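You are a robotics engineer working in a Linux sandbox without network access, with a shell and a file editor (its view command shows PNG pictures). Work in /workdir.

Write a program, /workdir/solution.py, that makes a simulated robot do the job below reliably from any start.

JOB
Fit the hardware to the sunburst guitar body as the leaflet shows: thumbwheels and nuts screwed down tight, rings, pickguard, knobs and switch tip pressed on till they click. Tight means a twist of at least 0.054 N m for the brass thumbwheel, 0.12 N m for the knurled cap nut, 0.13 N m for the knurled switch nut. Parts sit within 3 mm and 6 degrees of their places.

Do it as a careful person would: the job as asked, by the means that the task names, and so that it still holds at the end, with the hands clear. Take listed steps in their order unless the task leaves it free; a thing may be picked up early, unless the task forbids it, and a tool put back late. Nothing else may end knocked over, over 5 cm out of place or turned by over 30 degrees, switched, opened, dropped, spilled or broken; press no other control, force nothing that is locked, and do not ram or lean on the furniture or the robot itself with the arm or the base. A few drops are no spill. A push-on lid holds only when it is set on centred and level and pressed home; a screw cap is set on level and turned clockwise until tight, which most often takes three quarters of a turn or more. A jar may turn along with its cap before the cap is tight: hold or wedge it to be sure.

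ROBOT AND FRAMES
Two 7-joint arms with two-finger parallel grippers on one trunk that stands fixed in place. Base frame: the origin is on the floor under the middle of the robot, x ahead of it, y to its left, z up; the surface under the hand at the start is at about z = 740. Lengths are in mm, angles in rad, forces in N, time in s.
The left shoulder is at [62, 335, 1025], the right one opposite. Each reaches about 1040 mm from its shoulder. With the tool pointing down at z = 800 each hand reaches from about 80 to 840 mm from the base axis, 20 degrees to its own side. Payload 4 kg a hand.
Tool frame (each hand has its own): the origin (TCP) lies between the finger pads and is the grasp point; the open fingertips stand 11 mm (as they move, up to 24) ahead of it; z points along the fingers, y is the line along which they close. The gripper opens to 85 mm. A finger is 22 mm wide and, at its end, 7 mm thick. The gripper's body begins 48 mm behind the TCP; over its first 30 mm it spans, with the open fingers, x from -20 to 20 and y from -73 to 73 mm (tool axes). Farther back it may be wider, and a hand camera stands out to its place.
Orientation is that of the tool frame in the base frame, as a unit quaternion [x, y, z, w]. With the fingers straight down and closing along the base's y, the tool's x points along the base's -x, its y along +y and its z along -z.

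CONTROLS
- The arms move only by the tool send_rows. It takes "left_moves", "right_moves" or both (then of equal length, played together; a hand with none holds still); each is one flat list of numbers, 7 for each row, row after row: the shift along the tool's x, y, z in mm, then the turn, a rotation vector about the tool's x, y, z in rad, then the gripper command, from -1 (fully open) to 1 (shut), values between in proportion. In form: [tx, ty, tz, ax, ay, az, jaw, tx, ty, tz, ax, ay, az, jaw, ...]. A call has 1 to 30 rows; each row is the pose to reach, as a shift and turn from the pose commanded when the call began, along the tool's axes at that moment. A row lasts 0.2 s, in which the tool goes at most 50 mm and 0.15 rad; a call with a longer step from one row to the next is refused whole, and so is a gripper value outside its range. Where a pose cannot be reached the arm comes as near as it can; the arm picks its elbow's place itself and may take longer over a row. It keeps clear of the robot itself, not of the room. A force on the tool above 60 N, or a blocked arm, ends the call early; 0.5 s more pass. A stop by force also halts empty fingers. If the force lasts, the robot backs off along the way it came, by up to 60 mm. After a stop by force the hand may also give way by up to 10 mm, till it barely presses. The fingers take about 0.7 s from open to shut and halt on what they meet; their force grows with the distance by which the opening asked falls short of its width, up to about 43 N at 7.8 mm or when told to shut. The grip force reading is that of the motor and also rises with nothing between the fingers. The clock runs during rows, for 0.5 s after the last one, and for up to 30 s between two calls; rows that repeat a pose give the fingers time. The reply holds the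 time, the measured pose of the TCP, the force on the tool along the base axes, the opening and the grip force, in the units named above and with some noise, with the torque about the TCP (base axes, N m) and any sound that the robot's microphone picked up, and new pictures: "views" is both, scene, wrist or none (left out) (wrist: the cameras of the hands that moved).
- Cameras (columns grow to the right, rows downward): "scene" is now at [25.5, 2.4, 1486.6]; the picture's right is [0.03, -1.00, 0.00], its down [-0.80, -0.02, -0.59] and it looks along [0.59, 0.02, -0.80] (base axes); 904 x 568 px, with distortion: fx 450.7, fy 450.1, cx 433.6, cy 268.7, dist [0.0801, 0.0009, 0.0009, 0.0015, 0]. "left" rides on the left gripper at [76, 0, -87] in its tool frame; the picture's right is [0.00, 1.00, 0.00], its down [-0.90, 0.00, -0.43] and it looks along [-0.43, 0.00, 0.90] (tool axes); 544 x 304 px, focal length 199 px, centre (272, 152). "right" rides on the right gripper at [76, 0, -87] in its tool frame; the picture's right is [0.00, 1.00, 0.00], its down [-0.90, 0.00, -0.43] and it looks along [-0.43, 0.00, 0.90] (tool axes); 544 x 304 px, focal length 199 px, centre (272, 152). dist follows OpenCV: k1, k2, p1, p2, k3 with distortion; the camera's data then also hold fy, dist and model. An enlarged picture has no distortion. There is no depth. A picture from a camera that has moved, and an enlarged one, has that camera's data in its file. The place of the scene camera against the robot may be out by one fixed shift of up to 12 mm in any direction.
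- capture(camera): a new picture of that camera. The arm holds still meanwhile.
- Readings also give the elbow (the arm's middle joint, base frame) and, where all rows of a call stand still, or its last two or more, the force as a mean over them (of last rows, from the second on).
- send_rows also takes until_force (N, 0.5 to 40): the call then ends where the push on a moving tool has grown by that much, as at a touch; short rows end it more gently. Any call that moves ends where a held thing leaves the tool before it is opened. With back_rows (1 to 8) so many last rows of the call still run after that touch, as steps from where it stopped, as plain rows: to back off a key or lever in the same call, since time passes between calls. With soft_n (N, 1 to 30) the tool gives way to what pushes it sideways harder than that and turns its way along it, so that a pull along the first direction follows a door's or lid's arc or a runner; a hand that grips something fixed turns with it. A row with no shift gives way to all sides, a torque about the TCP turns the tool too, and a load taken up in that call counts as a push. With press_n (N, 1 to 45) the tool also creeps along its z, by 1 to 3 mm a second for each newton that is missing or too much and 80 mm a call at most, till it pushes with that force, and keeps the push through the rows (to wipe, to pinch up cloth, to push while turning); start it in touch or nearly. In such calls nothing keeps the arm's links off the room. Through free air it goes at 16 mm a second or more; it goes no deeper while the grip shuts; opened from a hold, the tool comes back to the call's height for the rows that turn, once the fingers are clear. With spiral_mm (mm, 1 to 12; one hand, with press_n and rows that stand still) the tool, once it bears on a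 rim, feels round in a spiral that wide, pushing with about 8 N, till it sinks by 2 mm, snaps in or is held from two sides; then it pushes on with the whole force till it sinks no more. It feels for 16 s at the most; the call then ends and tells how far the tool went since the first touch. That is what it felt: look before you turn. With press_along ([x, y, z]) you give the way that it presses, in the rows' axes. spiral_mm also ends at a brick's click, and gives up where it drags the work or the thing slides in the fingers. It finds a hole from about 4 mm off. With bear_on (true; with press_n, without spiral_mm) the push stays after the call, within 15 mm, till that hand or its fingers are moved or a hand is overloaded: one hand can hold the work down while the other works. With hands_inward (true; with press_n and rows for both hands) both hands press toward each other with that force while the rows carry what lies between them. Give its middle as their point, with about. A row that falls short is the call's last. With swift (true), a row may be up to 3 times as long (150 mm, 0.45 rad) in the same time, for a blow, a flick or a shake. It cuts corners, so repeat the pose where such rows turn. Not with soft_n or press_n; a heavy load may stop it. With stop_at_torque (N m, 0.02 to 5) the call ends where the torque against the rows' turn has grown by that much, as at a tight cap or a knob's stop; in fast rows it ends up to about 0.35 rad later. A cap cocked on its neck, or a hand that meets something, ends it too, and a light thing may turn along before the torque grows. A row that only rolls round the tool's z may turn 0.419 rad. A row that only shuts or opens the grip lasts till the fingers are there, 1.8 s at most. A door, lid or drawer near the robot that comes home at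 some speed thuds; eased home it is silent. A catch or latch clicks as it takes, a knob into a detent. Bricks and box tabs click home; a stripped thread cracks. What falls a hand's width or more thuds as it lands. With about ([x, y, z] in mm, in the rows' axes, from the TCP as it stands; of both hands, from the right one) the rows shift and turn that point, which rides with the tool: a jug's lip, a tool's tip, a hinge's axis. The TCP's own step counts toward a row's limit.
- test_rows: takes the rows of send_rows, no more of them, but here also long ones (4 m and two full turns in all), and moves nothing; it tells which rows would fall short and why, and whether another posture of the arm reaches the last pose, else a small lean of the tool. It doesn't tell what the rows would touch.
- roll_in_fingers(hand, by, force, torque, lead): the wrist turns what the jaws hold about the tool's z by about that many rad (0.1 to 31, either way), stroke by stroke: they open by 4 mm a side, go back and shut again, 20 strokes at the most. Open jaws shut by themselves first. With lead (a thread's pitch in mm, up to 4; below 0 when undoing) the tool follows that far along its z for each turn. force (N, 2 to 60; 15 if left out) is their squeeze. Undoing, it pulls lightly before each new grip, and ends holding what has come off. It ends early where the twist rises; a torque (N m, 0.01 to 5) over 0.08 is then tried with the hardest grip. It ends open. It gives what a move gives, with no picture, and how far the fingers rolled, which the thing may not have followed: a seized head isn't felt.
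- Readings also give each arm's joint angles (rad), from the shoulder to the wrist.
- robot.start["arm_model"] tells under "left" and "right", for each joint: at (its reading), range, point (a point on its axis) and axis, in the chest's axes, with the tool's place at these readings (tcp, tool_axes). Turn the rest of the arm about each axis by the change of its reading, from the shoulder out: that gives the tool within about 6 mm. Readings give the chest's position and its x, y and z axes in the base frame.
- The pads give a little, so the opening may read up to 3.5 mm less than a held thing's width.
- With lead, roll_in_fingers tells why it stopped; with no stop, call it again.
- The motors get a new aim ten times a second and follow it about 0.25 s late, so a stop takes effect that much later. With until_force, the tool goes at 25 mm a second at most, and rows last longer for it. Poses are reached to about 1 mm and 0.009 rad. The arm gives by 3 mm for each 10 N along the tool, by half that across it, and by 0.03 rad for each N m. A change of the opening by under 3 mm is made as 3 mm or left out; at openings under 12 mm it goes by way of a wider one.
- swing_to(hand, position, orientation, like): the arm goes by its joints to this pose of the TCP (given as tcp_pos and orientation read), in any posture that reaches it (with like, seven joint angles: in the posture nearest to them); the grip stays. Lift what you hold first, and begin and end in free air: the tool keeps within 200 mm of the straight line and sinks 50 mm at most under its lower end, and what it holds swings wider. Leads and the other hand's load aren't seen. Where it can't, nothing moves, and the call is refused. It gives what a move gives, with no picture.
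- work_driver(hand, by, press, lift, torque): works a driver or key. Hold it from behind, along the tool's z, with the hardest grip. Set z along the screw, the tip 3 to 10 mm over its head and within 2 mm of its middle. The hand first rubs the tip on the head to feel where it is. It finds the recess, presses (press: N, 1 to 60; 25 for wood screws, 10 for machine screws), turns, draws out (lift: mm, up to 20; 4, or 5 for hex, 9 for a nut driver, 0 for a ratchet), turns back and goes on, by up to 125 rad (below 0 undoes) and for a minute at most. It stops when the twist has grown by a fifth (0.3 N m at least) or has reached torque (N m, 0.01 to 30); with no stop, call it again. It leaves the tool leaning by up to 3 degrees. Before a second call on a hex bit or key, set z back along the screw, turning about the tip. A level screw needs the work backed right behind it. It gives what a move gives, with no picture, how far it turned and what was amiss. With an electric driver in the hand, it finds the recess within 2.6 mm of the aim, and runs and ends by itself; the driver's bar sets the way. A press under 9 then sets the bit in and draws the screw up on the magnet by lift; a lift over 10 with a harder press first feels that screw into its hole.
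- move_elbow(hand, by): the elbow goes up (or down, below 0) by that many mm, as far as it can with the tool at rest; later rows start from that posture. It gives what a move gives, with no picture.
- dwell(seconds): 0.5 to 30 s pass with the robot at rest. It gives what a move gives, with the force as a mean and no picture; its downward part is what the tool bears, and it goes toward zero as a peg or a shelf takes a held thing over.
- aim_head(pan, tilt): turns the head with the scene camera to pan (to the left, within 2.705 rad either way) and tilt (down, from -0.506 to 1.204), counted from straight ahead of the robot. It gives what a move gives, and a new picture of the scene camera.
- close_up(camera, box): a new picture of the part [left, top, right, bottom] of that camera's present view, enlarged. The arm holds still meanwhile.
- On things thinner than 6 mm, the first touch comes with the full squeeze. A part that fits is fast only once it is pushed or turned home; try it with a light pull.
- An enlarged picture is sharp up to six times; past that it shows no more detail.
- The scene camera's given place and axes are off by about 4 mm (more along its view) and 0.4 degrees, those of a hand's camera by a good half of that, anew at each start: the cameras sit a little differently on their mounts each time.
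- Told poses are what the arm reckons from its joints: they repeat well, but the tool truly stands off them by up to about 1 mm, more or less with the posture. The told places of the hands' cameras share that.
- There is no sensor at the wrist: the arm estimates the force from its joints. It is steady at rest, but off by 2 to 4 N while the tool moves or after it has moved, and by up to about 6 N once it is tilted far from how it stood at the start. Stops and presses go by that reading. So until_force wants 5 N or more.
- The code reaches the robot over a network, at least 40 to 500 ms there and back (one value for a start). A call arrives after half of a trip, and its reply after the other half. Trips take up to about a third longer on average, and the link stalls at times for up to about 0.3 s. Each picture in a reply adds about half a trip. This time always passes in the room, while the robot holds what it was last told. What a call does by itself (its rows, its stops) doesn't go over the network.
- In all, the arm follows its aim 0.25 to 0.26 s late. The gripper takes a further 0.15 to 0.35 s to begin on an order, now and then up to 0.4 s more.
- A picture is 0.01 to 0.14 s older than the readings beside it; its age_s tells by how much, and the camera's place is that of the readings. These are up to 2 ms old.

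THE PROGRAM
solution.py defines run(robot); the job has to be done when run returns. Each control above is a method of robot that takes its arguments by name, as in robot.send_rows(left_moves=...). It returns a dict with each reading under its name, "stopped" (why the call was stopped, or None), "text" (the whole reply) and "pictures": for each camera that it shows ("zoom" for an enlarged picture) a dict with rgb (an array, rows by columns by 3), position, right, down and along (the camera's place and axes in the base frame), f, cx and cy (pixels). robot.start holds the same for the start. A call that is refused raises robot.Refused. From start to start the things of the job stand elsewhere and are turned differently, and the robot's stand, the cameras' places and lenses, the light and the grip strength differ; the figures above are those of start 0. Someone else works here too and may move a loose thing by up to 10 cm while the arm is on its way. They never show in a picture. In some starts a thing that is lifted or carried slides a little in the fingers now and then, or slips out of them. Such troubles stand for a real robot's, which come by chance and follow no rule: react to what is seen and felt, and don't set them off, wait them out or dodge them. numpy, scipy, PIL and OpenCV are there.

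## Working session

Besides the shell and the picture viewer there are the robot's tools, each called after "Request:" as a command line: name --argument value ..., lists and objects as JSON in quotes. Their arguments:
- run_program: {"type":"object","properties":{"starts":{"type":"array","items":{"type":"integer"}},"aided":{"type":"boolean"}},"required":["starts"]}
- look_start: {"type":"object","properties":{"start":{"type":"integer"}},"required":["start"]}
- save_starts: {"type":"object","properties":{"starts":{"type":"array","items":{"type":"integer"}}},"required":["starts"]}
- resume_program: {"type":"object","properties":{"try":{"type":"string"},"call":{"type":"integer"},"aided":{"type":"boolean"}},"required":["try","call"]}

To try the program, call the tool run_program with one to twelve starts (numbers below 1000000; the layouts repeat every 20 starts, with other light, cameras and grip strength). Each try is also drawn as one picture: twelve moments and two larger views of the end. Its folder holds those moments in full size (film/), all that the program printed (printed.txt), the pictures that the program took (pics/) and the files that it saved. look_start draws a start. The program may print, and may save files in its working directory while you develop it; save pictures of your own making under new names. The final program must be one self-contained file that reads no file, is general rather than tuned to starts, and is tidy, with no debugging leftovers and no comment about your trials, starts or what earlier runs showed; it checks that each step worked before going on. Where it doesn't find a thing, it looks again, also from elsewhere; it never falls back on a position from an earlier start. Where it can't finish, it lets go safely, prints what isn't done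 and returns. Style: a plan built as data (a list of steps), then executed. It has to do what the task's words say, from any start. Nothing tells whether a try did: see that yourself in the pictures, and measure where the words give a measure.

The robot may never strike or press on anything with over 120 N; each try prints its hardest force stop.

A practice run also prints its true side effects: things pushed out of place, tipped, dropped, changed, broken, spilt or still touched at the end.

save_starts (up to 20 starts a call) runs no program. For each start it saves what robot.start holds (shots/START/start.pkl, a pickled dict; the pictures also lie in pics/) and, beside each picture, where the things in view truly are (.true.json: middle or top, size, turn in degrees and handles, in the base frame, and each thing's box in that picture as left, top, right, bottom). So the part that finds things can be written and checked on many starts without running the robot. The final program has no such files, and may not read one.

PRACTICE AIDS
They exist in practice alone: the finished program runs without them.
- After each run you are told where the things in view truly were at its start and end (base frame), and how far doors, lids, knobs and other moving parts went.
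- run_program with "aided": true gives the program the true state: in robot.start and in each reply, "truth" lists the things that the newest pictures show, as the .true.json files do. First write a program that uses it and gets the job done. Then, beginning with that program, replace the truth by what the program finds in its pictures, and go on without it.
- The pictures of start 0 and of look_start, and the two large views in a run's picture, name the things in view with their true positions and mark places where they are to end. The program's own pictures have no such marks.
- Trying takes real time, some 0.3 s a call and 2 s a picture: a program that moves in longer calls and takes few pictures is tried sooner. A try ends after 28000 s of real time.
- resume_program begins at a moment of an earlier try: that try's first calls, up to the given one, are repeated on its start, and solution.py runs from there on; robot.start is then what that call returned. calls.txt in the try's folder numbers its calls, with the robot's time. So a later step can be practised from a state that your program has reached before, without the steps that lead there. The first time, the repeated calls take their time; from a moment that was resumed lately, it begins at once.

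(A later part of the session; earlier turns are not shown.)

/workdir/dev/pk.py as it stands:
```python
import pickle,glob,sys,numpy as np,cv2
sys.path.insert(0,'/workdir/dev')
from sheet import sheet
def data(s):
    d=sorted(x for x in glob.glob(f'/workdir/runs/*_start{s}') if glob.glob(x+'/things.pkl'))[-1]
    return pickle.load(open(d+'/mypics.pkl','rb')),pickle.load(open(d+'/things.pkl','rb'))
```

```bash
cd /workdir; ls; ls dev dev/src runs; wc -l dev/src/*; cat dev/src/00_head.py dev/src/10_view.py
```

```text
dev
pics
runs
shots
solution.py
start0
dev:
arm0.py
cal.py
fit0.py
last.sh
lib0.py
load.py
measure_body.py
measure_parts.py
pk.py
sheet.py
src
t_parts.py
truth.py
wheelz.py

dev/src:
00_head.py
10_view.py
20_fit.py
30_parts.py
40_locate.py

runs:
002_start0
003_start0
004_start0
005_start0
006_start0
007_start0
008_start0
009_start0
010_start0
011_start0
012_start0
013_start1
013_start16
013_start3
013_start4
   64 dev/src/00_head.py
   62 dev/src/10_view.py
  153 dev/src/20_fit.py
   82 dev/src/30_parts.py
   60 dev/src/40_locate.py
  421 total
import cv2
import numpy as np
from scipy.optimize import least_squares
from scipy.spatial.transform import Rotation

UP = np.array([0.0, 0.0, 1.0])
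TABLE = 740.0


# ---------------------------------------------------------------- geometry

def unit(v):
    v = np.asarray(v, float)
    return v / (np.linalg.norm(v, axis=-1, keepdims=True) + 1e-12)


def frame(shift=(0, 0, 0), turn=(0, 0, 0)):
    """A 4 x 4 pose from a shift and a rotation vector."""
    pose = np.eye(4)
    pose[:3, :3] = cv2.Rodrigues(np.array(turn, float))[0]
    pose[:3, 3] = shift
    return pose


def spin(angle):
    return frame(turn=(0, 0, angle))


def moved(pose, shift):
    return frame(shift) @ pose


def placed(pose, position):
    return moved(pose, position - pose[:3, 3])


def carry(pose, points):
    return np.asarray(points, float) @ pose[:3, :3].T + pose[:3, 3]


def inverse(pose):
    return np.linalg.inv(pose)


def turn_of(pose):
    return Rotation.from_matrix(pose[:3, :3]).as_rotvec()


def swing(a, b):
    """The shortest turn that takes direction a to direction b."""
    axis = np.cross(a, b)
    return frame(turn=unit(axis) * np.arctan2(np.linalg.norm(axis), np.dot(a, b)))


def tilt_of(pose):
    return float(np.arccos(np.clip(pose[2, 2], -1, 1)))


def gap(a, b):
    """Distance and angle between two poses."""
    return np.linalg.norm(a[:3, 3] - b[:3, 3]), np.linalg.norm(turn_of(inverse(a) @ b))


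POINT_DOWN = frame(turn=(np.pi, 0, 0))


# ---------------------------------------------------------------- pictures

CAMERA_AT = (76.0, 0.0, -87.0)
EDGE_BINS = 8


class View:
    """A picture with its camera; tool and mount refine the place of a hand camera."""

    def __init__(self, picture, tool=None, mount=np.eye(4)):
        self.rgb = picture["rgb"]
        self.f = picture["f"]
        self.centre = np.array([picture["cx"], picture["cy"]]) - 0.5
        axes = np.array([picture[k] for k in ("right", "down", "along")]).T
        origin = picture["position"] if tool is None else carry(tool, CAMERA_AT)
        self.told = frame(origin, Rotation.from_matrix(axes).as_rotvec())
        self.camera = self.told @ mount
        self.smooth = cv2.GaussianBlur(20 * np.sqrt(self.rgb.astype(np.float32) + 8), (0, 0), 0.8)

    def pixels(self, seen):
        """Pixels of points that are given in the camera's axes."""
        return seen[..., :2] / np.maximum(seen[..., 2:], 1.0) * self.f + self.centre

    def project(self, points):
        return self.pixels(carry(inverse(self.camera), points))

    def ray(self, pixel):
        return unit(self.camera[:3, :3] @ np.r_[(pixel - self.centre) / self.f, 1.0])

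    def covers(self, pixels, margin=3):
        return ((pixels > margin) & (pixels < np.array(self.rgb.shape[1::-1]) - 1 - margin)).all(-1)

    def sample(self, image, pixels):
        return cv2.remap(image, pixels.astype(np.float32), None, cv2.INTER_LINEAR, borderMode=cv2.BORDER_REPLICATE)

    def nearest_edges(self, pixels, normals, reach):
        """For each pixel, the offset along its normal to the likeliest edge, and that edge's weight."""
        offsets = np.arange(-reach - 1, reach + 1.01, 0.5)
        line = pixels[:, None] + offsets[:, None] * normals[:, None]
        along = normals[:, None, ::-1] * [1, -1]
        colours = sum(self.sample(self.smooth, line + k * along) for k in (-1.5, 0, 1.5)) / 3
        slope = np.linalg.norm(colours[:, 2:] - colours[:, :-2], axis=2)
        before, here, after = slope[:, :-2], slope[:, 1:-1], slope[:, 2:]
        peaks = here * (here >= before) * (here > after)
        offsets = offsets[2:-2]
        best = np.arange(len(pixels)), (np.sqrt(peaks) * np.exp(-(offsets / reach) ** 2)).argmax(1)
        bend = np.minimum(before[best] - 2 * here[best] + after[best], -1e-6)
        offset = offsets[best[1]] + np.clip(0.25 * (before[best] - after[best]) / bend, -0.5, 0.5)
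        return offset, peaks[best] ** 2 / (peaks[best] ** 2 + 25) * self.covers(pixels)

    def edge_maps(self, scale):
        """Edge strength of the shrunk picture, one map for each direction of the normal."""
        small = cv2.resize(self.smooth, None, fx=scale, fy=scale, interpolation=cv2.INTER_AREA)
        gx, gy = (cv2.Sobel(small, cv2.CV_32F, dx, 1 - dx) / 8 for dx in (1, 0))
        total = np.sqrt((gx ** 2 + gy ** 2).sum(2)) + 1e-3
        maps = []
        for angle in np.arange(EDGE_BINS) * np.pi / EDGE_BINS:
            slope = np.linalg.norm(gx * np.cos(angle) + gy * np.sin(angle), axis=2)
            maps.append(cv2.GaussianBlur((slope / total) ** 6 * slope / (slope + 6), (0, 0), 1.0))
        return np.array(maps, np.float32)
```

```bash
cd /workdir; cat dev/src/20_fit.py dev/src/30_parts.py dev/src/40_locate.py
```

```text
# ---------------------------------------------------------------- edge models
# A model is an array of edge samples: point, tangent, the normals of the two faces
# that meet there, and a flag for a mere limb of a round face.

def rim(core, spacing, step):
    """Feet on a convex core outline with their outward normals, and which of them lie on a bend."""
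    core = np.array(core, float)
    if len(core) == 1:
        angles = np.arange(0, 2 * np.pi - 1e-6, step / 2)
        return np.repeat(core, len(angles), 0), angles, np.full(len(angles), step / 2)
    samples = []
    for a, b, c in zip(core, np.roll(core, -1, 0), np.roll(core, -2, 0)):
        out, onward = (np.arctan2(-v[0], v[1]) for v in (b - a, c - b))
        count = max(1, round(np.linalg.norm(b - a) / spacing))
        samples += [(*(a + (b - a) * (i + 0.5) / count), out, 0) for i in range(count)]
        bend = (onward - out) % (2 * np.pi)
        count = max(1, round(bend / step / 2))
        samples += [(*b, out + bend * (i + 0.5) / count, bend / count) for i in range(count)]
    samples = np.array(samples)
    return samples[:, :2], samples[:, 2], samples[:, 3]


def swept(core, profile, spacing=3.0, step=np.pi / 12):
    """Edges of the solid whose section at each (radius, height) is the core grown by that radius.

    The profile runs with the solid on its left; its first and last points only give the end faces.
    """
    feet, angles, bends = rim(core, spacing, step)
    profile = np.array(profile, float)
    runs = unit(np.diff(profile, axis=0))

    def lifted(r, z, turn=0.0):
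        return np.c_[r * np.cos(angles + turn), r * np.sin(angles + turn), np.full(len(angles), z)]

    base, edges = np.c_[feet, np.zeros(len(feet))], []
    for i in range(1, len(profile) - 1):
        faces = [lifted(dz, -dr) for dr, dz in runs[i - 1:i + 1]]
        edges.append(np.c_[base + lifted(*profile[i]), lifted(1, 0, np.pi / 2), faces[0], faces[1], 0 * angles])
        if i < len(profile) - 2:
            (dr, dz), count = runs[i], int(np.linalg.norm(profile[i + 1] - profile[i]) / spacing * 2)
            for k in (np.arange(count) + 0.5) / max(count, 1):
                point = base + lifted(*(profile[i] + k * (profile[i + 1] - profile[i])))
                sides = [lifted(dz, -dr, turn) for turn in (-bends / 2, bends / 2)]
                edges.append(np.c_[point, lifted(dr, dz), sides[0], sides[1], 1 + 0 * angles][bends > 0])
    return np.vstack(edges)


def marking(core, radius, z, facing=1, spacing=3.0):
    """The outline of a hole or patch on a face that looks up (1) or down (-1)."""
    edges = swept(core, [(radius + 1, z), (radius, z), (radius - 1, z)], spacing, np.pi / 4)
    edges[:, [8, 11]] = facing
    return edges


def box(x, y):
    return [(x, -y), (x, y), (-x, y), (-x, -y)]


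def in_sight(edges, seen):
    """The edge samples that show when the model stands at pose seen in a camera's axes."""
    to_eye = inverse(seen)[:3, 3] - edges[:, :3]
    first, second = ((edges[:, i:i + 3] * to_eye).sum(1) > 0 for i in (6, 9))
    return edges[np.where(edges[:, 12] > 0, first != second, first | second)]


def drawn(edges, seen, view):
    """Pixels of edge samples and their normals in the picture."""
    pixels = view.pixels(carry(seen, edges[:, :3]))
    along = unit(view.pixels(carry(seen, edges[:, :3] + 0.1 * edges[:, 3:6])) - pixels)
    return pixels, along[:, ::-1] * [-1, 1]


# ---------------------------------------------------------------- fitting models to pictures

def refine(edges, views, stand, spread, reaches=(8, 5, 3, 2, 2)):
    """Fit the numbers x that lay the model on the pictures' edges.

    stand(x) gives the model's pose in each view's camera axes; x is expected within spread of zero.
    Returns x and the share of the model's edges that the pictures bear out.
    """
    spread = np.array(spread, float)
    x = np.zeros(len(spread))
    for reach in reaches:
        found = []
        for view, seen in zip(views, stand(x)):
            shown = in_sight(edges, seen)
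            pixels, normals = drawn(shown, seen, view)
            inside = view.covers(pixels)
            if inside.sum() < 10:
                return x, 0.0
            pixels, normals = pixels[inside], normals[inside]
            offsets, weights = view.nearest_edges(pixels, normals, reach)
            found.append((shown[inside, :3], pixels + offsets[:, None] * normals, normals, weights))

        def misses(at):
            return np.concatenate([((view.pixels(carry(seen, points)) - goals) * across).sum(1)
                                   for view, seen, (points, goals, across, _) in zip(views, stand(at), found)])

        weights, miss = np.concatenate([f[3] for f in found]), misses(x)
        slopes = np.array([misses(x + 1e-3 * change) - miss for change in np.diag(spread)]).T * 1e3
        step = np.zeros(len(x))
        for _ in range(5):
            trust = weights / (1 + ((miss + slopes @ step) / max(0.6, reach / 4)) ** 2)
            normal = slopes.T @ (slopes * trust[:, None]) + 4 * np.eye(len(x))
            step = np.linalg.solve(normal, -slopes.T @ (trust * miss) - 4 * x / spread)
        x = x + step * spread
    return x, float(np.mean(weights * np.exp(-((miss + slopes @ step) / 1.5) ** 2)))


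def settle(edges, views, pose, spread, reaches=(8, 5, 3, 2, 2)):
    """The pose near the given one, by spread along and about its own axes, that fits best."""
    seen = [inverse(view.camera) @ pose for view in views]
    x, support = refine(edges, views, lambda x: [s @ frame(x[:3], x[3:]) for s in seen], spread, reaches)
    return pose @ frame(x[:3], x[3:]), support


def lattice(reach, step, rises=(0,)):
    """Level shifts within reach, at each of the rises."""
    marks = np.arange(-(reach // step), reach // step + 1) * step
    return np.array([(x, y, z) for x in marks for y in marks if np.hypot(x, y) <= reach for z in rises], float)


def scan(edges, view, poses, shifts, grain):
    """How much edge the picture, seen at about grain mm a pixel, has under each pose with each shift."""
    back = inverse(view.camera)
    depth = np.clip(carry(back @ poses[0], edges[:, :3])[:, 2].mean(), 100, None)
    scale = min(1.0, depth / view.f / grain)
    maps = np.pad(view.edge_maps(scale), ((0, 0), (1, 1), (0, 0)))
    rows, stack = maps.shape[1], np.vstack(maps)
    steps = (shifts @ back[:3, :3].T).T.astype(np.float32)[:, None]
    cx, cy = ((view.centre + 0.5) * scale - 0.5).astype(np.float32)
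    scores = np.zeros((len(poses), len(shifts)))
    for i, pose in enumerate(poses):
        shown = in_sight(edges, back @ pose)
        shown = shown[view.covers(view.pixels(carry(back @ pose, shown[:, :3])))]
        shown = shown[::len(shown) // min(400, max(90, 3000 // len(poses))) + 1]
        if len(shown) >= 10:
            normals = drawn(shown, back @ pose, view)[1]
            bins = np.round(np.arctan2(normals[:, 1], normals[:, 0]) / np.pi * EDGE_BINS) % EDGE_BINS
            x, y, z = carry(back @ pose, shown[:, :3]).T.astype(np.float32)[:, :, None] + steps
            zoom = np.float32(view.f * scale) / z
            down = np.clip(y * zoom + (cy + 1), 0, rows - 1) + (rows * bins[:, None]).astype(np.float32)
            scores[i] = cv2.remap(stack, x * zoom + cx, down, cv2.INTER_LINEAR).mean(0)
    return scores


def search(edges, views, poses, shifts, grain, spread, keep=1):
    """Try the poses with all shifts and settle the most promising. Returns the best pose and its support."""
    scores = sum(scan(edges, view, poses, shifts, grain) for view in views)
    starts = [moved(poses[i], shifts[scores[i].argmax()]) for i in np.argsort(-scores.max(1))[:keep]]
    return max((settle(edges, views, start, spread) for start in starts), key=lambda fit: fit[1])


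# ---------------------------------------------------------------- the hardware

POINT = [(0, 0)]


class Kind:
    """One sort of part. Its frame has the origin in the middle of the underside, a long part lies along y."""

    def __init__(self, name, colour, core, profile, top=(), under=(), count=1):
        self.name, self.colour, self.count = name, colour, count
        self.core = np.array(core, float)
        self.round = len(core) == 1
        self.radius, self.height = np.max(profile, 0)
        self.width = 2 * self.radius + np.ptp(self.core[:, 0])
        self.length = 2 * self.radius + np.ptp(self.core[:, 1])
        ends = [(profile[0][0] - 1, profile[0][1]), *profile, (profile[-1][0] - 1, profile[-1][1])]
        self.shell = swept(core, ends, 3.0 if self.round else 2.5)
        self.edges = np.vstack([self.shell, *top, *under])


def holes(places, radius, z, facing=1):
    return [marking([place], radius, z, facing) for place in places]


GUARD_HOLES = [(5.0, 46.0), (-5.0, -46.0)]
SADDLES = [swept(np.add(box(1.5, 3.3), (0, y)), [(0, 9), (1, 9), (1, 13.5), (0, 13.5)])
           for y in np.linspace(-26, 26, 6)]
POLES = [(x, y) for x in (-8.55, 8.55) for y in np.linspace(-25.75, 25.75, 6)]

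WHEEL = Kind("thumbwheel", "gold", POINT, [(9.35, 0), (9.35, 3.5), (8.96, 4)],
             holes(POINT, 2.77, 4), holes(POINT, 2.77, 0, -1), count=2)
TAIL = Kind("tailpiece", "pale", [(0, -41.8), (0, 41.8)], [(9.5, 0), (9.5, 10), (7.47, 12)],
            holes([(0, -41), (0, 41)], 3.35, 12), holes([(0, -41), (0, 41)], 3.35, 0, -1))
BRIDGE = Kind("bridge", "mixed", [(0, -38), (0, 38)], [(6.5, 0), (6.5, 8.5), (5.9, 9)],
              holes([(0, -37), (0, 37)], 2.8, 9) + SADDLES, holes([(0, -37), (0, 37)], 2.8, 0, -1))
CAP = Kind("cap nut", "pale", POINT, [(7.8, 0), (7.8, 9.55), (6.39, 12)], under=holes(POINT, 3.3, 0, -1), count=2)
PICKUP = Kind("pickup", "dark", box(16, 32), [(3, 0), (3, 22), (1, 23.5)],
              [marking(box(15, 31.1), 0.5, 23.5)] + holes(POLES, 2.5, 23.7), count=2)
RING = Kind("pickup ring", "pale", box(20.5, 41.5), [(3, 0), (3, 8)],
            [swept(box(18.25, 34.35), [(2.5, 8), (1.5, 8), (1.5, 0), (2.5, 0)], 2.5)], count=2)
GUARD = Kind("pickguard", "dark", [(19, -49), (19, 68), (3, 65), (-11.5, 34), (-18.5, -49), (0.5, -61)],
             [(5, 0), (5, 3)], holes(GUARD_HOLES, 2.3, 3))
KNOB_PROFILE = [(12.45, 0), (12.45, 11.5), (11.4, 14.46)]
BLACK = Kind("black knob", "dark", POINT, KNOB_PROFILE, under=holes(POINT, 3.3, 0, -1))
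GOLD = Kind("gold knob", "gold", POINT, KNOB_PROFILE, under=holes(POINT, 3.3, 0, -1), count=2)
WASHER = Kind("switch washer", "pale", POINT, [(16.9, 0), (16.9, 1.6)], holes(POINT, 6.31, 1.6))
NUT = Kind("switch nut", "pale", POINT, [(9.35, 0), (9.35, 5.5), (8.96, 6)],
           holes(POINT, 6.26, 6), holes(POINT, 6.26, 0, -1))
TIP = Kind("switch tip", "amber", POINT, [(4.93, 0), (5.95, 10.3), (5.48, 14.7), (2.97, 16.9)],
           under=holes(POINT, 2.2, 0, -1))


# ---------------------------------------------------------------- the guitar body
# The body's frame has its origin on the table top midway between the pickup cavities, the tail toward +y.

def post(x, y, *profile):
    """Edges of a pin on the body, from its (radius, height over the body's face) corners."""
    corners = [(r, FACE + z) for r, z in profile]
    return swept([(x, y)], [(corners[0][0] + 1, corners[0][1]), *corners, (0, corners[-1][1])], step=np.pi / 6)


FACE = 45.0
STUDS = [(-41, 151), (41, 151)]
POSTS = [(-37, 101), (37, 101)]
POTS = [(-100.4, 177), (-113, 121), (-98, 65)]
PINS = [(-71, -3), (-81, -95)]
CAVITIES = [(0, 46.9), (0, -46.9)]
SWITCH = (85.8, -115)
FEATURES = {
    **{p: post(*p, (6.37, 1.1), (2.99, 1.1), (2.99, 19.3), (2.0, 20.9)) for p in STUDS},
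    **{p: post(*p, (4.41, 0), (4.41, 2.2), (2.5, 2.2), (2.5, 19.2), (1.52, 20.9)) for p in POSTS},
    **{p: post(*p, (2.96, 2.1), (2.96, 11.85), (1.8, 13.1)) for p in POTS},
    **{p: post(*p, (4.37, 0), (4.37, 5.1), (1.98, 5.1), (1.98, 10.8), (1.1, 11.8)) for p in PINS},
    **{p: marking(np.add(box(33.45, 17.57), p), 2, FACE, spacing=1.5) for p in CAVITIES},
    SWITCH: post(*SWITCH, (5.97, 1), (5.97, 9), (3, 9), (3, 15), (1.9, 15), (1.9, 25.1), (1.05, 26)),
}
BODY_EDGES = np.vstack(list(FEATURES.values()))
BODY_OUTLINE = [(0, 229), (100, 205), (142, 160), (148, 100), (102, -5), (126, -120), (118, -165), (93, -190),
                (45, -156), (-30, -156), (-42, -128), (-115, -128), (-120, -85), (-102, -5), (-148, 95),
                (-146, 160), (-100, 205)]


# ---------------------------------------------------------------- measuring with the hand cameras

def calibrate(views, body):
    """The camera's mount and the body's pose, from views taken with the wrist rolled differently."""
    guesses = [moved(body, rise * UP) @ spin(turn) for rise in (-6, -3, 0, 3, 6) for turn in (-0.02, 0, 0.02)]
    loose = [2, 2, 2, 0.005, 0.005, 0.01]
    singles = [search(BODY_EDGES, [view], guesses, lattice(32, 1.2), 0.9, loose, keep=3)[0] for view in views]
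    marks = np.array([(x, y, FACE) for x in (-60, 60) for y in (-30, 100)])
    spread = np.array([3, 3, 3, 0.005, 0.005, 0.005, 20, 20, 0.05])

    def unpack(x):
        return frame(x[:3], x[3:6]), body @ frame((x[6], x[7], 0), (0, 0, x[8]))

    def stand(x):
        mount, pose = unpack(x)
        return [inverse(view.told @ mount) @ pose for view in views]

    def misses(x):
        return np.concatenate([(carry(seen, marks) - carry(inverse(view.camera) @ single, marks)).ravel()
                               for view, seen, single in zip(views, stand(x), singles)] + [x / spread / 2])

    first = least_squares(misses, np.zeros(9), x_scale=spread).x
    more, support = refine(BODY_EDGES, views, lambda x: stand(first + x), spread, (5, 4, 3, 2, 2))
    return (*unpack(first + more), support)


def attitudes(kind, heading, upset):
    """Ways in which a loose part may lie: leaning or on its side, and with upset also upside down."""
    if not kind.round:
        rolls = np.radians(np.arange(-180, 180, 15) if upset else (-30, -15, 0, 15, 30))
        return [spin(heading + turn) @ frame(turn=(pitch, 0, 0)) @ frame(turn=(0, roll, 0))
                for turn in np.radians(np.arange(-12, 13, 4)) for roll in rolls for pitch in (-0.16, 0, 0.16)]
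    ways = []
    for tilt in np.radians(np.arange(0, 181 if upset else 106, 15)):
        count = max(1, round(24 * np.sin(tilt)))
        ways += [frame(turn=tilt * spin(2 * np.pi * i / count)[:3, 0]) for i in range(count)]
    return ways


def middle(kind, pose):
    return carry(pose, (0, 0, kind.height / 2))


def lowest(kind, pose):
    return carry(pose, kind.shell[:, :3])[:, 2].min()


def locate(kind, views, place, heading, floors, upset=False):
    """The pose of a loose part that rests on one of the floors near place, and how well the pictures bear it out."""
    poses = [moved(way, np.r_[(place - middle(kind, way))[:2], TABLE - lowest(kind, way)])
             for way in attitudes(kind, heading, upset)]
    level = [pose for pose in poses if tilt_of(pose) < 0.01]
    grain = 0.7 if kind.round else 1.0
    shifts = lattice(20, 1.3 * grain, np.subtract(floors, TABLE))
    yaw = 1e-6 if kind.round else 0.05
    flat = search(kind.edges, views, level, shifts, grain, [1, 1, 0.3, 0.004, 0.004, yaw], keep=2)
    free = search(kind.edges, views, poses, shifts, grain, [1, 1, 1, 0.12, 0.12, yaw], keep=8)
    return flat if flat[1] > free[1] - 0.04 else free
```

```bash
cd /workdir; cat dev/arm0.py dev/load.py dev/truth.py; cat solution.py | tail -120
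```

```text
import pickle, time
np.set_printoptions(precision=2,suppress=True,linewidth=200)
class Arm:
    def __init__(self, rig, name):
        self.rig, self.name = rig, name
        self.shoulder = np.add(rig.state["chest position"], rig.robot.start["arm_model"][name]["point"][1])
        self.opening = 85.0
    def read(self, key): return self.rig.state[f"{self.name}_{key}"]
    @property
    def pose(self): return frame(self.read("tcp_pos"), Rotation.from_quat(self.read("orientation")).as_rotvec())
    def posed(self, position, roll=0.0, axis=-UP):
        out = position - 310 * np.asarray(axis) - self.shoulder
        return placed(swing(-UP, axis) @ spin(np.arctan2(out[1], out[0]) + roll) @ POINT_DOWN, position)
    def roll(self, pose):
        return -turn_of(inverse(self.posed(pose[:3, 3], 0.0, pose[:3, 2])) @ pose)[2]
    def span(self,pose): return np.linalg.norm(pose[:3,3]-310*pose[:3,2]-self.shoulder)
    def rows(self, poses):
        back = inverse(self.pose)
        return [float(v) for p in poses for v in (*(back @ p)[:3, 3], *turn_of(back @ p), 1 - 2 * self.opening / 85)]
    def send(self, poses, **o):
        self.rig.state = self.rig.robot.send_rows(**{self.name + "_moves": self.rows(poses)}, **o); return self.rig.state
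    def path(self, stops):
        poses, a = [], self.pose
        for b in stops:
            ra, rb = self.roll(a), self.roll(b)
            at = lambda k: self.posed(a[:3, 3] + k * (b - a)[:3, 3], ra + k * (rb - ra), unit(a[:3, 2] + k * (b - a)[:3, 2]))
            fine = [at(k) for k in np.linspace(0, 1, 25)]
            cost = np.r_[0, np.cumsum([max(d / 45, t / 0.135, 1e-6) for d, t in map(gap, fine, fine[1:])])]
            marks = np.linspace(0, cost[-1], int(cost[-1]) + 2)[1:]
            poses += [at(k) for k in np.interp(marks, cost, np.linspace(0, 1, 25))]
            a = b
        return poses
    def go(self,*stops,**o):
        P=self.path(stops)
        for i in range(0,len(P),30):
            r=self.send(P[i:i+30],**o)
            if r['stopped'] or 'out of reach' in r['text']: print('TROUBLE',r['text'][-400:]); break
class Rig:
    def __init__(s,robot):
        s.robot=robot; s.state=robot.start; s.L=Arm(s,'left'); s.R=Arm(s,'right'); s.pics={}; s.truth={}
    def snap(s,name,cam,box=None):
        r=s.robot.capture(camera=cam) if box is None else s.robot.close_up(camera=cam,box=[int(round(b)) for b in box])
        p=dict(r['pictures'][cam if box is None else 'zoom']); p['truth']=r.get('truth'); p['cam']=cam
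        if cam!='scene': a=s.L if cam=='left' else s.R; p['tool']=a.pose; p['q']=a.read('joint angles'); p['width']=a.read('gripper_width')
        s.pics[name]=p; return p
    def zoomat(s,name,cam,pt,zoom):
        if cam=='scene':
            w=s.robot.start['pictures']['scene']; C=np.array(w['position']); M=np.array([w['right'],w['down'],w['along']])
        else:
            w=s.robot.start['pictures'][cam]; T=(s.L if cam=='left' else s.R).pose; C=carry(T,[76,0,-87]); M=np.array([[0,1,0],[-.903,0,-.43],[-.43,0,.903]])@T[:3,:3].T
        v=M@(np.array(pt)-C); H,W=w['rgb'].shape[:2]; hw,hh=W/2/zoom,H/2/zoom
        u=np.clip(w['cx']+w['f']*v[0]/v[2],hw,W-hw); y=np.clip(w['cy']+w['f']*v[1]/v[2],hh,H-hh)
        return s.snap(name,cam,[u-hw,y-hh,u+hw,y+hh])
    def save(s): pickle.dump(s.pics,open('mypics.pkl','wb'))
import glob,sys,os
sys.path.insert(0,'/workdir/dev')
from pk import *
def _src(pats):
    for f in sorted(glob.glob('/workdir/dev/src/*.py')):
        exec(compile(open(f).read(),f,'exec'),globals())
_src(None)
np.set_printoptions(precision=2,suppress=True,linewidth=200)
def mk(p,mount=np.eye(4)): return View(p,p.get('tool'),mount)
def over(view,edges,pose,scale=1.5,col=(0,255,0),im=None):
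    if im is None: im=cv2.resize(view.rgb[:,:,::-1],None,fx=scale,fy=scale,interpolation=cv2.INTER_CUBIC)
    seen=inverse(view.camera)@pose; u,_=drawn(in_sight(edges,seen),seen,view)
    for p in u:
        if np.abs(p).max()<3000: cv2.circle(im,tuple(int(q) for q in np.round(((p+0.5)*scale-0.5)*16)),12,col,-1,cv2.LINE_AA,4)
    return im
def ortho(view,pose,z,xr,yr,res):
    X,Y=np.meshgrid(np.arange(xr[1],xr[0],-res),np.arange(yr[1],yr[0],-res),indexing='ij')
    return view.sample(view.rgb,view.project(carry(pose,np.dstack([X,Y,0*X+z]))))[:,:,::-1].copy()
def grid(im,xr,yr,res,step):
    for x in range(int(np.ceil(xr[0]/step))*step,int(xr[1]),step): r=int(round((xr[1]-x)/res)); cv2.line(im,(0,r),(im.shape[1],r),(0,0,255),1); cv2.putText(im,str(x),(2,r-2),0,.4,(0,255,255))
    for y in range(int(np.ceil(yr[0]/step))*step,int(yr[1]),step): c=int(round((yr[1]-y)/res)); cv2.line(im,(c,0),(c,im.shape[0]),(0,0,255),1); cv2.putText(im,str(y),(c+2,12),0,.4,(0,255,255))
    return im
_data=data
def data(s):
    P,T=_data(s)
    for h in('left','right'):
        L=[p for p in P.values() if p['cam']==h]
        D=[p['position']-carry(p['tool'],CAMERA_AT) for p in L]; m=np.mean(D,0)
        for p,d in zip(L,D): p['tool']=moved(p['tool'],d-m)
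    return P,T
import json,glob,numpy as np
def load(f):
    t=json.load(open(f))
    if isinstance(t,dict): t=[v for v in t.values() if isinstance(v,list) and v and isinstance(v[0],dict)]; t=t[0] if t else []
    return t
def things(s):
    T={}
    for f in glob.glob(f'/workdir/shots/{s}/pics/*.true.json'):
        for x in load(f): T[(x['name'],tuple(x.get('centre',x.get('top',[0]))))]=x
    return list(T.values())

def swing(a, b):
    """The shortest turn that takes direction a to direction b."""
    axis = np.cross(a, b)
    return frame(turn=unit(axis) * np.arctan2(np.linalg.norm(axis), np.dot(a, b)))


def tilt_of(pose):
    return float(np.arccos(np.clip(pose[2, 2], -1, 1)))


def gap(a, b):
    """Distance and angle between two poses."""
    return np.linalg.norm(a[:3, 3] - b[:3, 3]), np.linalg.norm(turn_of(inverse(a) @ b))


POINT_DOWN = frame(turn=(np.pi, 0, 0))
import pickle, time
np.set_printoptions(precision=2,suppress=True,linewidth=200)
class Arm:
    def __init__(self, rig, name):
        self.rig, self.name = rig, name
        self.shoulder = np.add(rig.state["chest position"], rig.robot.start["arm_model"][name]["point"][1])
        self.opening = 85.0
    def read(self, key): return self.rig.state[f"{self.name}_{key}"]
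    @property
    def pose(self): return frame(self.read("tcp_pos"), Rotation.from_quat(self.read("orientation")).as_rotvec())
    def posed(self, position, roll=0.0, axis=-UP):
        out = position - 310 * np.asarray(axis) - self.shoulder
        return placed(swing(-UP, axis) @ spin(np.arctan2(out[1], out[0]) + roll) @ POINT_DOWN, position)
    def roll(self, pose):
        return -turn_of(inverse(self.posed(pose[:3, 3], 0.0, pose[:3, 2])) @ pose)[2]
    def span(self,pose): return np.linalg.norm(pose[:3,3]-310*pose[:3,2]-self.shoulder)
    def rows(self, poses):
        back = inverse(self.pose)
        return [float(v) for p in poses for v in (*(back @ p)[:3, 3], *turn_of(back @ p), 1 - 2 * self.opening / 85)]
    def send(self, poses, **o):
        self.rig.state = self.rig.robot.send_rows(**{self.name + "_moves": self.rows(poses)}, **o); return self.rig.state
    def path(self, stops):
        poses, a = [], self.pose
        for b in stops:
            ra, rb = self.roll(a), self.roll(b)
            at = lambda k: self.posed(a[:3, 3] + k * (b - a)[:3, 3], ra + k * (rb - ra), unit(a[:3, 2] + k * (b - a)[:3, 2]))
            fine = [at(k) for k in np.linspace(0, 1, 25)]
            cost = np.r_[0, np.cumsum([max(d / 45, t / 0.135, 1e-6) for d, t in map(gap, fine, fine[1:])])]
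            marks = np.linspace(0, cost[-1], int(cost[-1]) + 2)[1:]
            poses += [at(k) for k in np.interp(marks, cost, np.linspace(0, 1, 25))]
            a = b
        return poses
    def go(self,*stops,**o):
        P=self.path(stops)
        for i in range(0,len(P),30):
            r=self.send(P[i:i+30],**o)
            if r['stopped'] or 'out of reach' in r['text']: print('TROUBLE',r['text'][-400:]); break
class Rig:
    def __init__(s,robot):
        s.robot=robot; s.state=robot.start; s.L=Arm(s,'left'); s.R=Arm(s,'right'); s.pics={}; s.truth={}
    def snap(s,name,cam,box=None):
        r=s.robot.capture(camera=cam) if box is None else s.robot.close_up(camera=cam,box=[int(round(b)) for b in box])
        p=dict(r['pictures'][cam if box is None else 'zoom']); p['truth']=r.get('truth'); p['cam']=cam
        if cam!='scene': a=s.L if cam=='left' else s.R; p['tool']=a.pose; p['q']=a.read('joint angles'); p['width']=a.read('gripper_width')
        s.pics[name]=p; return p
    def zoomat(s,name,cam,pt,zoom):
        if cam=='scene':
            w=s.robot.start['pictures']['scene']; C=np.array(w['position']); M=np.array([w['right'],w['down'],w['along']])
        else:
            w=s.robot.start['pictures'][cam]; T=(s.L if cam=='left' else s.R).pose; C=carry(T,[76,0,-87]); M=np.array([[0,1,0],[-.903,0,-.43],[-.43,0,.903]])@T[:3,:3].T
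        v=M@(np.array(pt)-C); H,W=w['rgb'].shape[:2]; hw,hh=W/2/zoom,H/2/zoom
        u=np.clip(w['cx']+w['f']*v[0]/v[2],hw,W-hw); y=np.clip(w['cy']+w['f']*v[1]/v[2],hh,H-hh)
        return s.snap(name,cam,[u-hw,y-hh,u+hw,y+hh])
    def save(s): pickle.dump(s.pics,open('mypics.pkl','wb'))
def note(g,p):
    for t in p['truth'] or []:
        if 'centre' in t: g.truth[(t['name'],tuple(np.round(np.array(t['centre'])/8)))]=t
def view_pose(a,pt,lat,off,sign):
    pos=np.r_[pt[:2],865.]
    for i in range(3):
        T=a.posed(pos,2.6*sign); pos=np.r_[pt[:2],865.]-T[:3,:3]@[15,lat,0]
    if -275<pos[1]-off[1]<365: pos[0]=min(pos[0],720+off[0])
    out=unit(np.r_[(pos-a.shoulder)[:2],0])
    while a.span(a.posed(pos))>708: pos-=5*out
    while a.span(a.posed(pos))<290: pos+=5*out
    return a.posed(pos,2.6*sign)
def travel(a,T,off):
    P=a.pose; st=[]
    for Q in(P,T):
        if Q[0,3]>660+off[0]:
            p=Q[:3,3].copy(); p[0]=660+off[0]; st.append(a.posed(p,a.roll(Q)))
    a.go(*st,T)
def run(robot):
    g=Rig(robot); t0=time.time()
    print('start',robot.start['left_tcp_pos'],robot.start['right_tcp_pos'],robot.start['chest position'],robot.start['head pan, tilt'])
    park=lambda a:a.posed(np.array([380,520*(1 if a is g.L else -1),1050.]),np.clip(a.roll(a.pose),-2.6,2.6))
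    for a in(g.L,g.R): a.go(park(a))
    note(g,g.snap('full','scene'))
    for nm,pt in(('sl',[520,400,750]),('sm',[520,-50,750]),('sr',[520,-480,750])): note(g,g.zoomat(nm,'scene',pt,2.5))
    off=np.array([t['centre'] for t in g.truth.values() if t['name']=='switch washer'][0])-[555,-276,756]
    g.zoomat('leaf','scene',np.array([811,47,865])+off,4.5)
    if not any('tip' in k[0] for k in g.truth):
        for pt in([400,-300,750],[720,-330,750],[400,-480,750],[720,-500,750]):
            note(g,g.zoomat('tipsearch%d_%d'%tuple(pt[:2]),'scene',np.array(pt)+off,5))
            if any('tip' in k[0] for k in g.truth): break
    T=list(g.truth.values()); pickle.dump(dict(things=T,off=off),open('things.pkl','wb'))
    for a,c in((g.R,[530,0,785]),(g.L,[530,100,785])):
        c=np.array(c)+off; s=np.sign(a.roll(a.pose))
        while a.span(a.posed(c+[0,0,70]))>705: c=c-5*unit(np.r_[(c-a.shoulder)[:2],0])
        for k,roll in enumerate((2.4,0.3,-1.8)):
            a.go(a.posed(c+[0,0,70],roll*s)); g.zoomat(f'cal_{a.name}_{k}',a.name,c,2)
        s=-s
        todo=[t for t in T if (t['centre'][1]>off[1])==(a is g.L) and any(n in t['name'] for n in('pick','ring','bridge','tail','nut','knob','tip','wheel','washer'))]
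        i=0
        while todo:
            t=min(todo,key=lambda t:np.linalg.norm(np.array(t['centre'])-a.pose[:3,3])); todo.remove(t); pt=np.array(t['centre']); i+=1
            zoom=6 if max(t['size'])<40 else 2.2 if max(t['size'])>120 else 2.8
            lats=(45,-45) if (inverse(a.pose)@np.r_[pt,1])[1]>0 else (-45,45)
            for k,lat in enumerate(lats):
                travel(a,view_pose(a,pt,lat,off,s),off); p=g.zoomat(f'{a.name}_{i}_{k}',a.name,pt,zoom); p['thing']=t
        travel(a,a.posed(np.array([500,380*(1 if a is g.L else -1),1000.])+off,2.6*s),off); g.zoomat(f'wide_{a.name}',a.name,a.pose[:3,3]-[0,0,250],1.2)
        a.go(park(a))
    g.save(); print('real',time.time()-t0)
```

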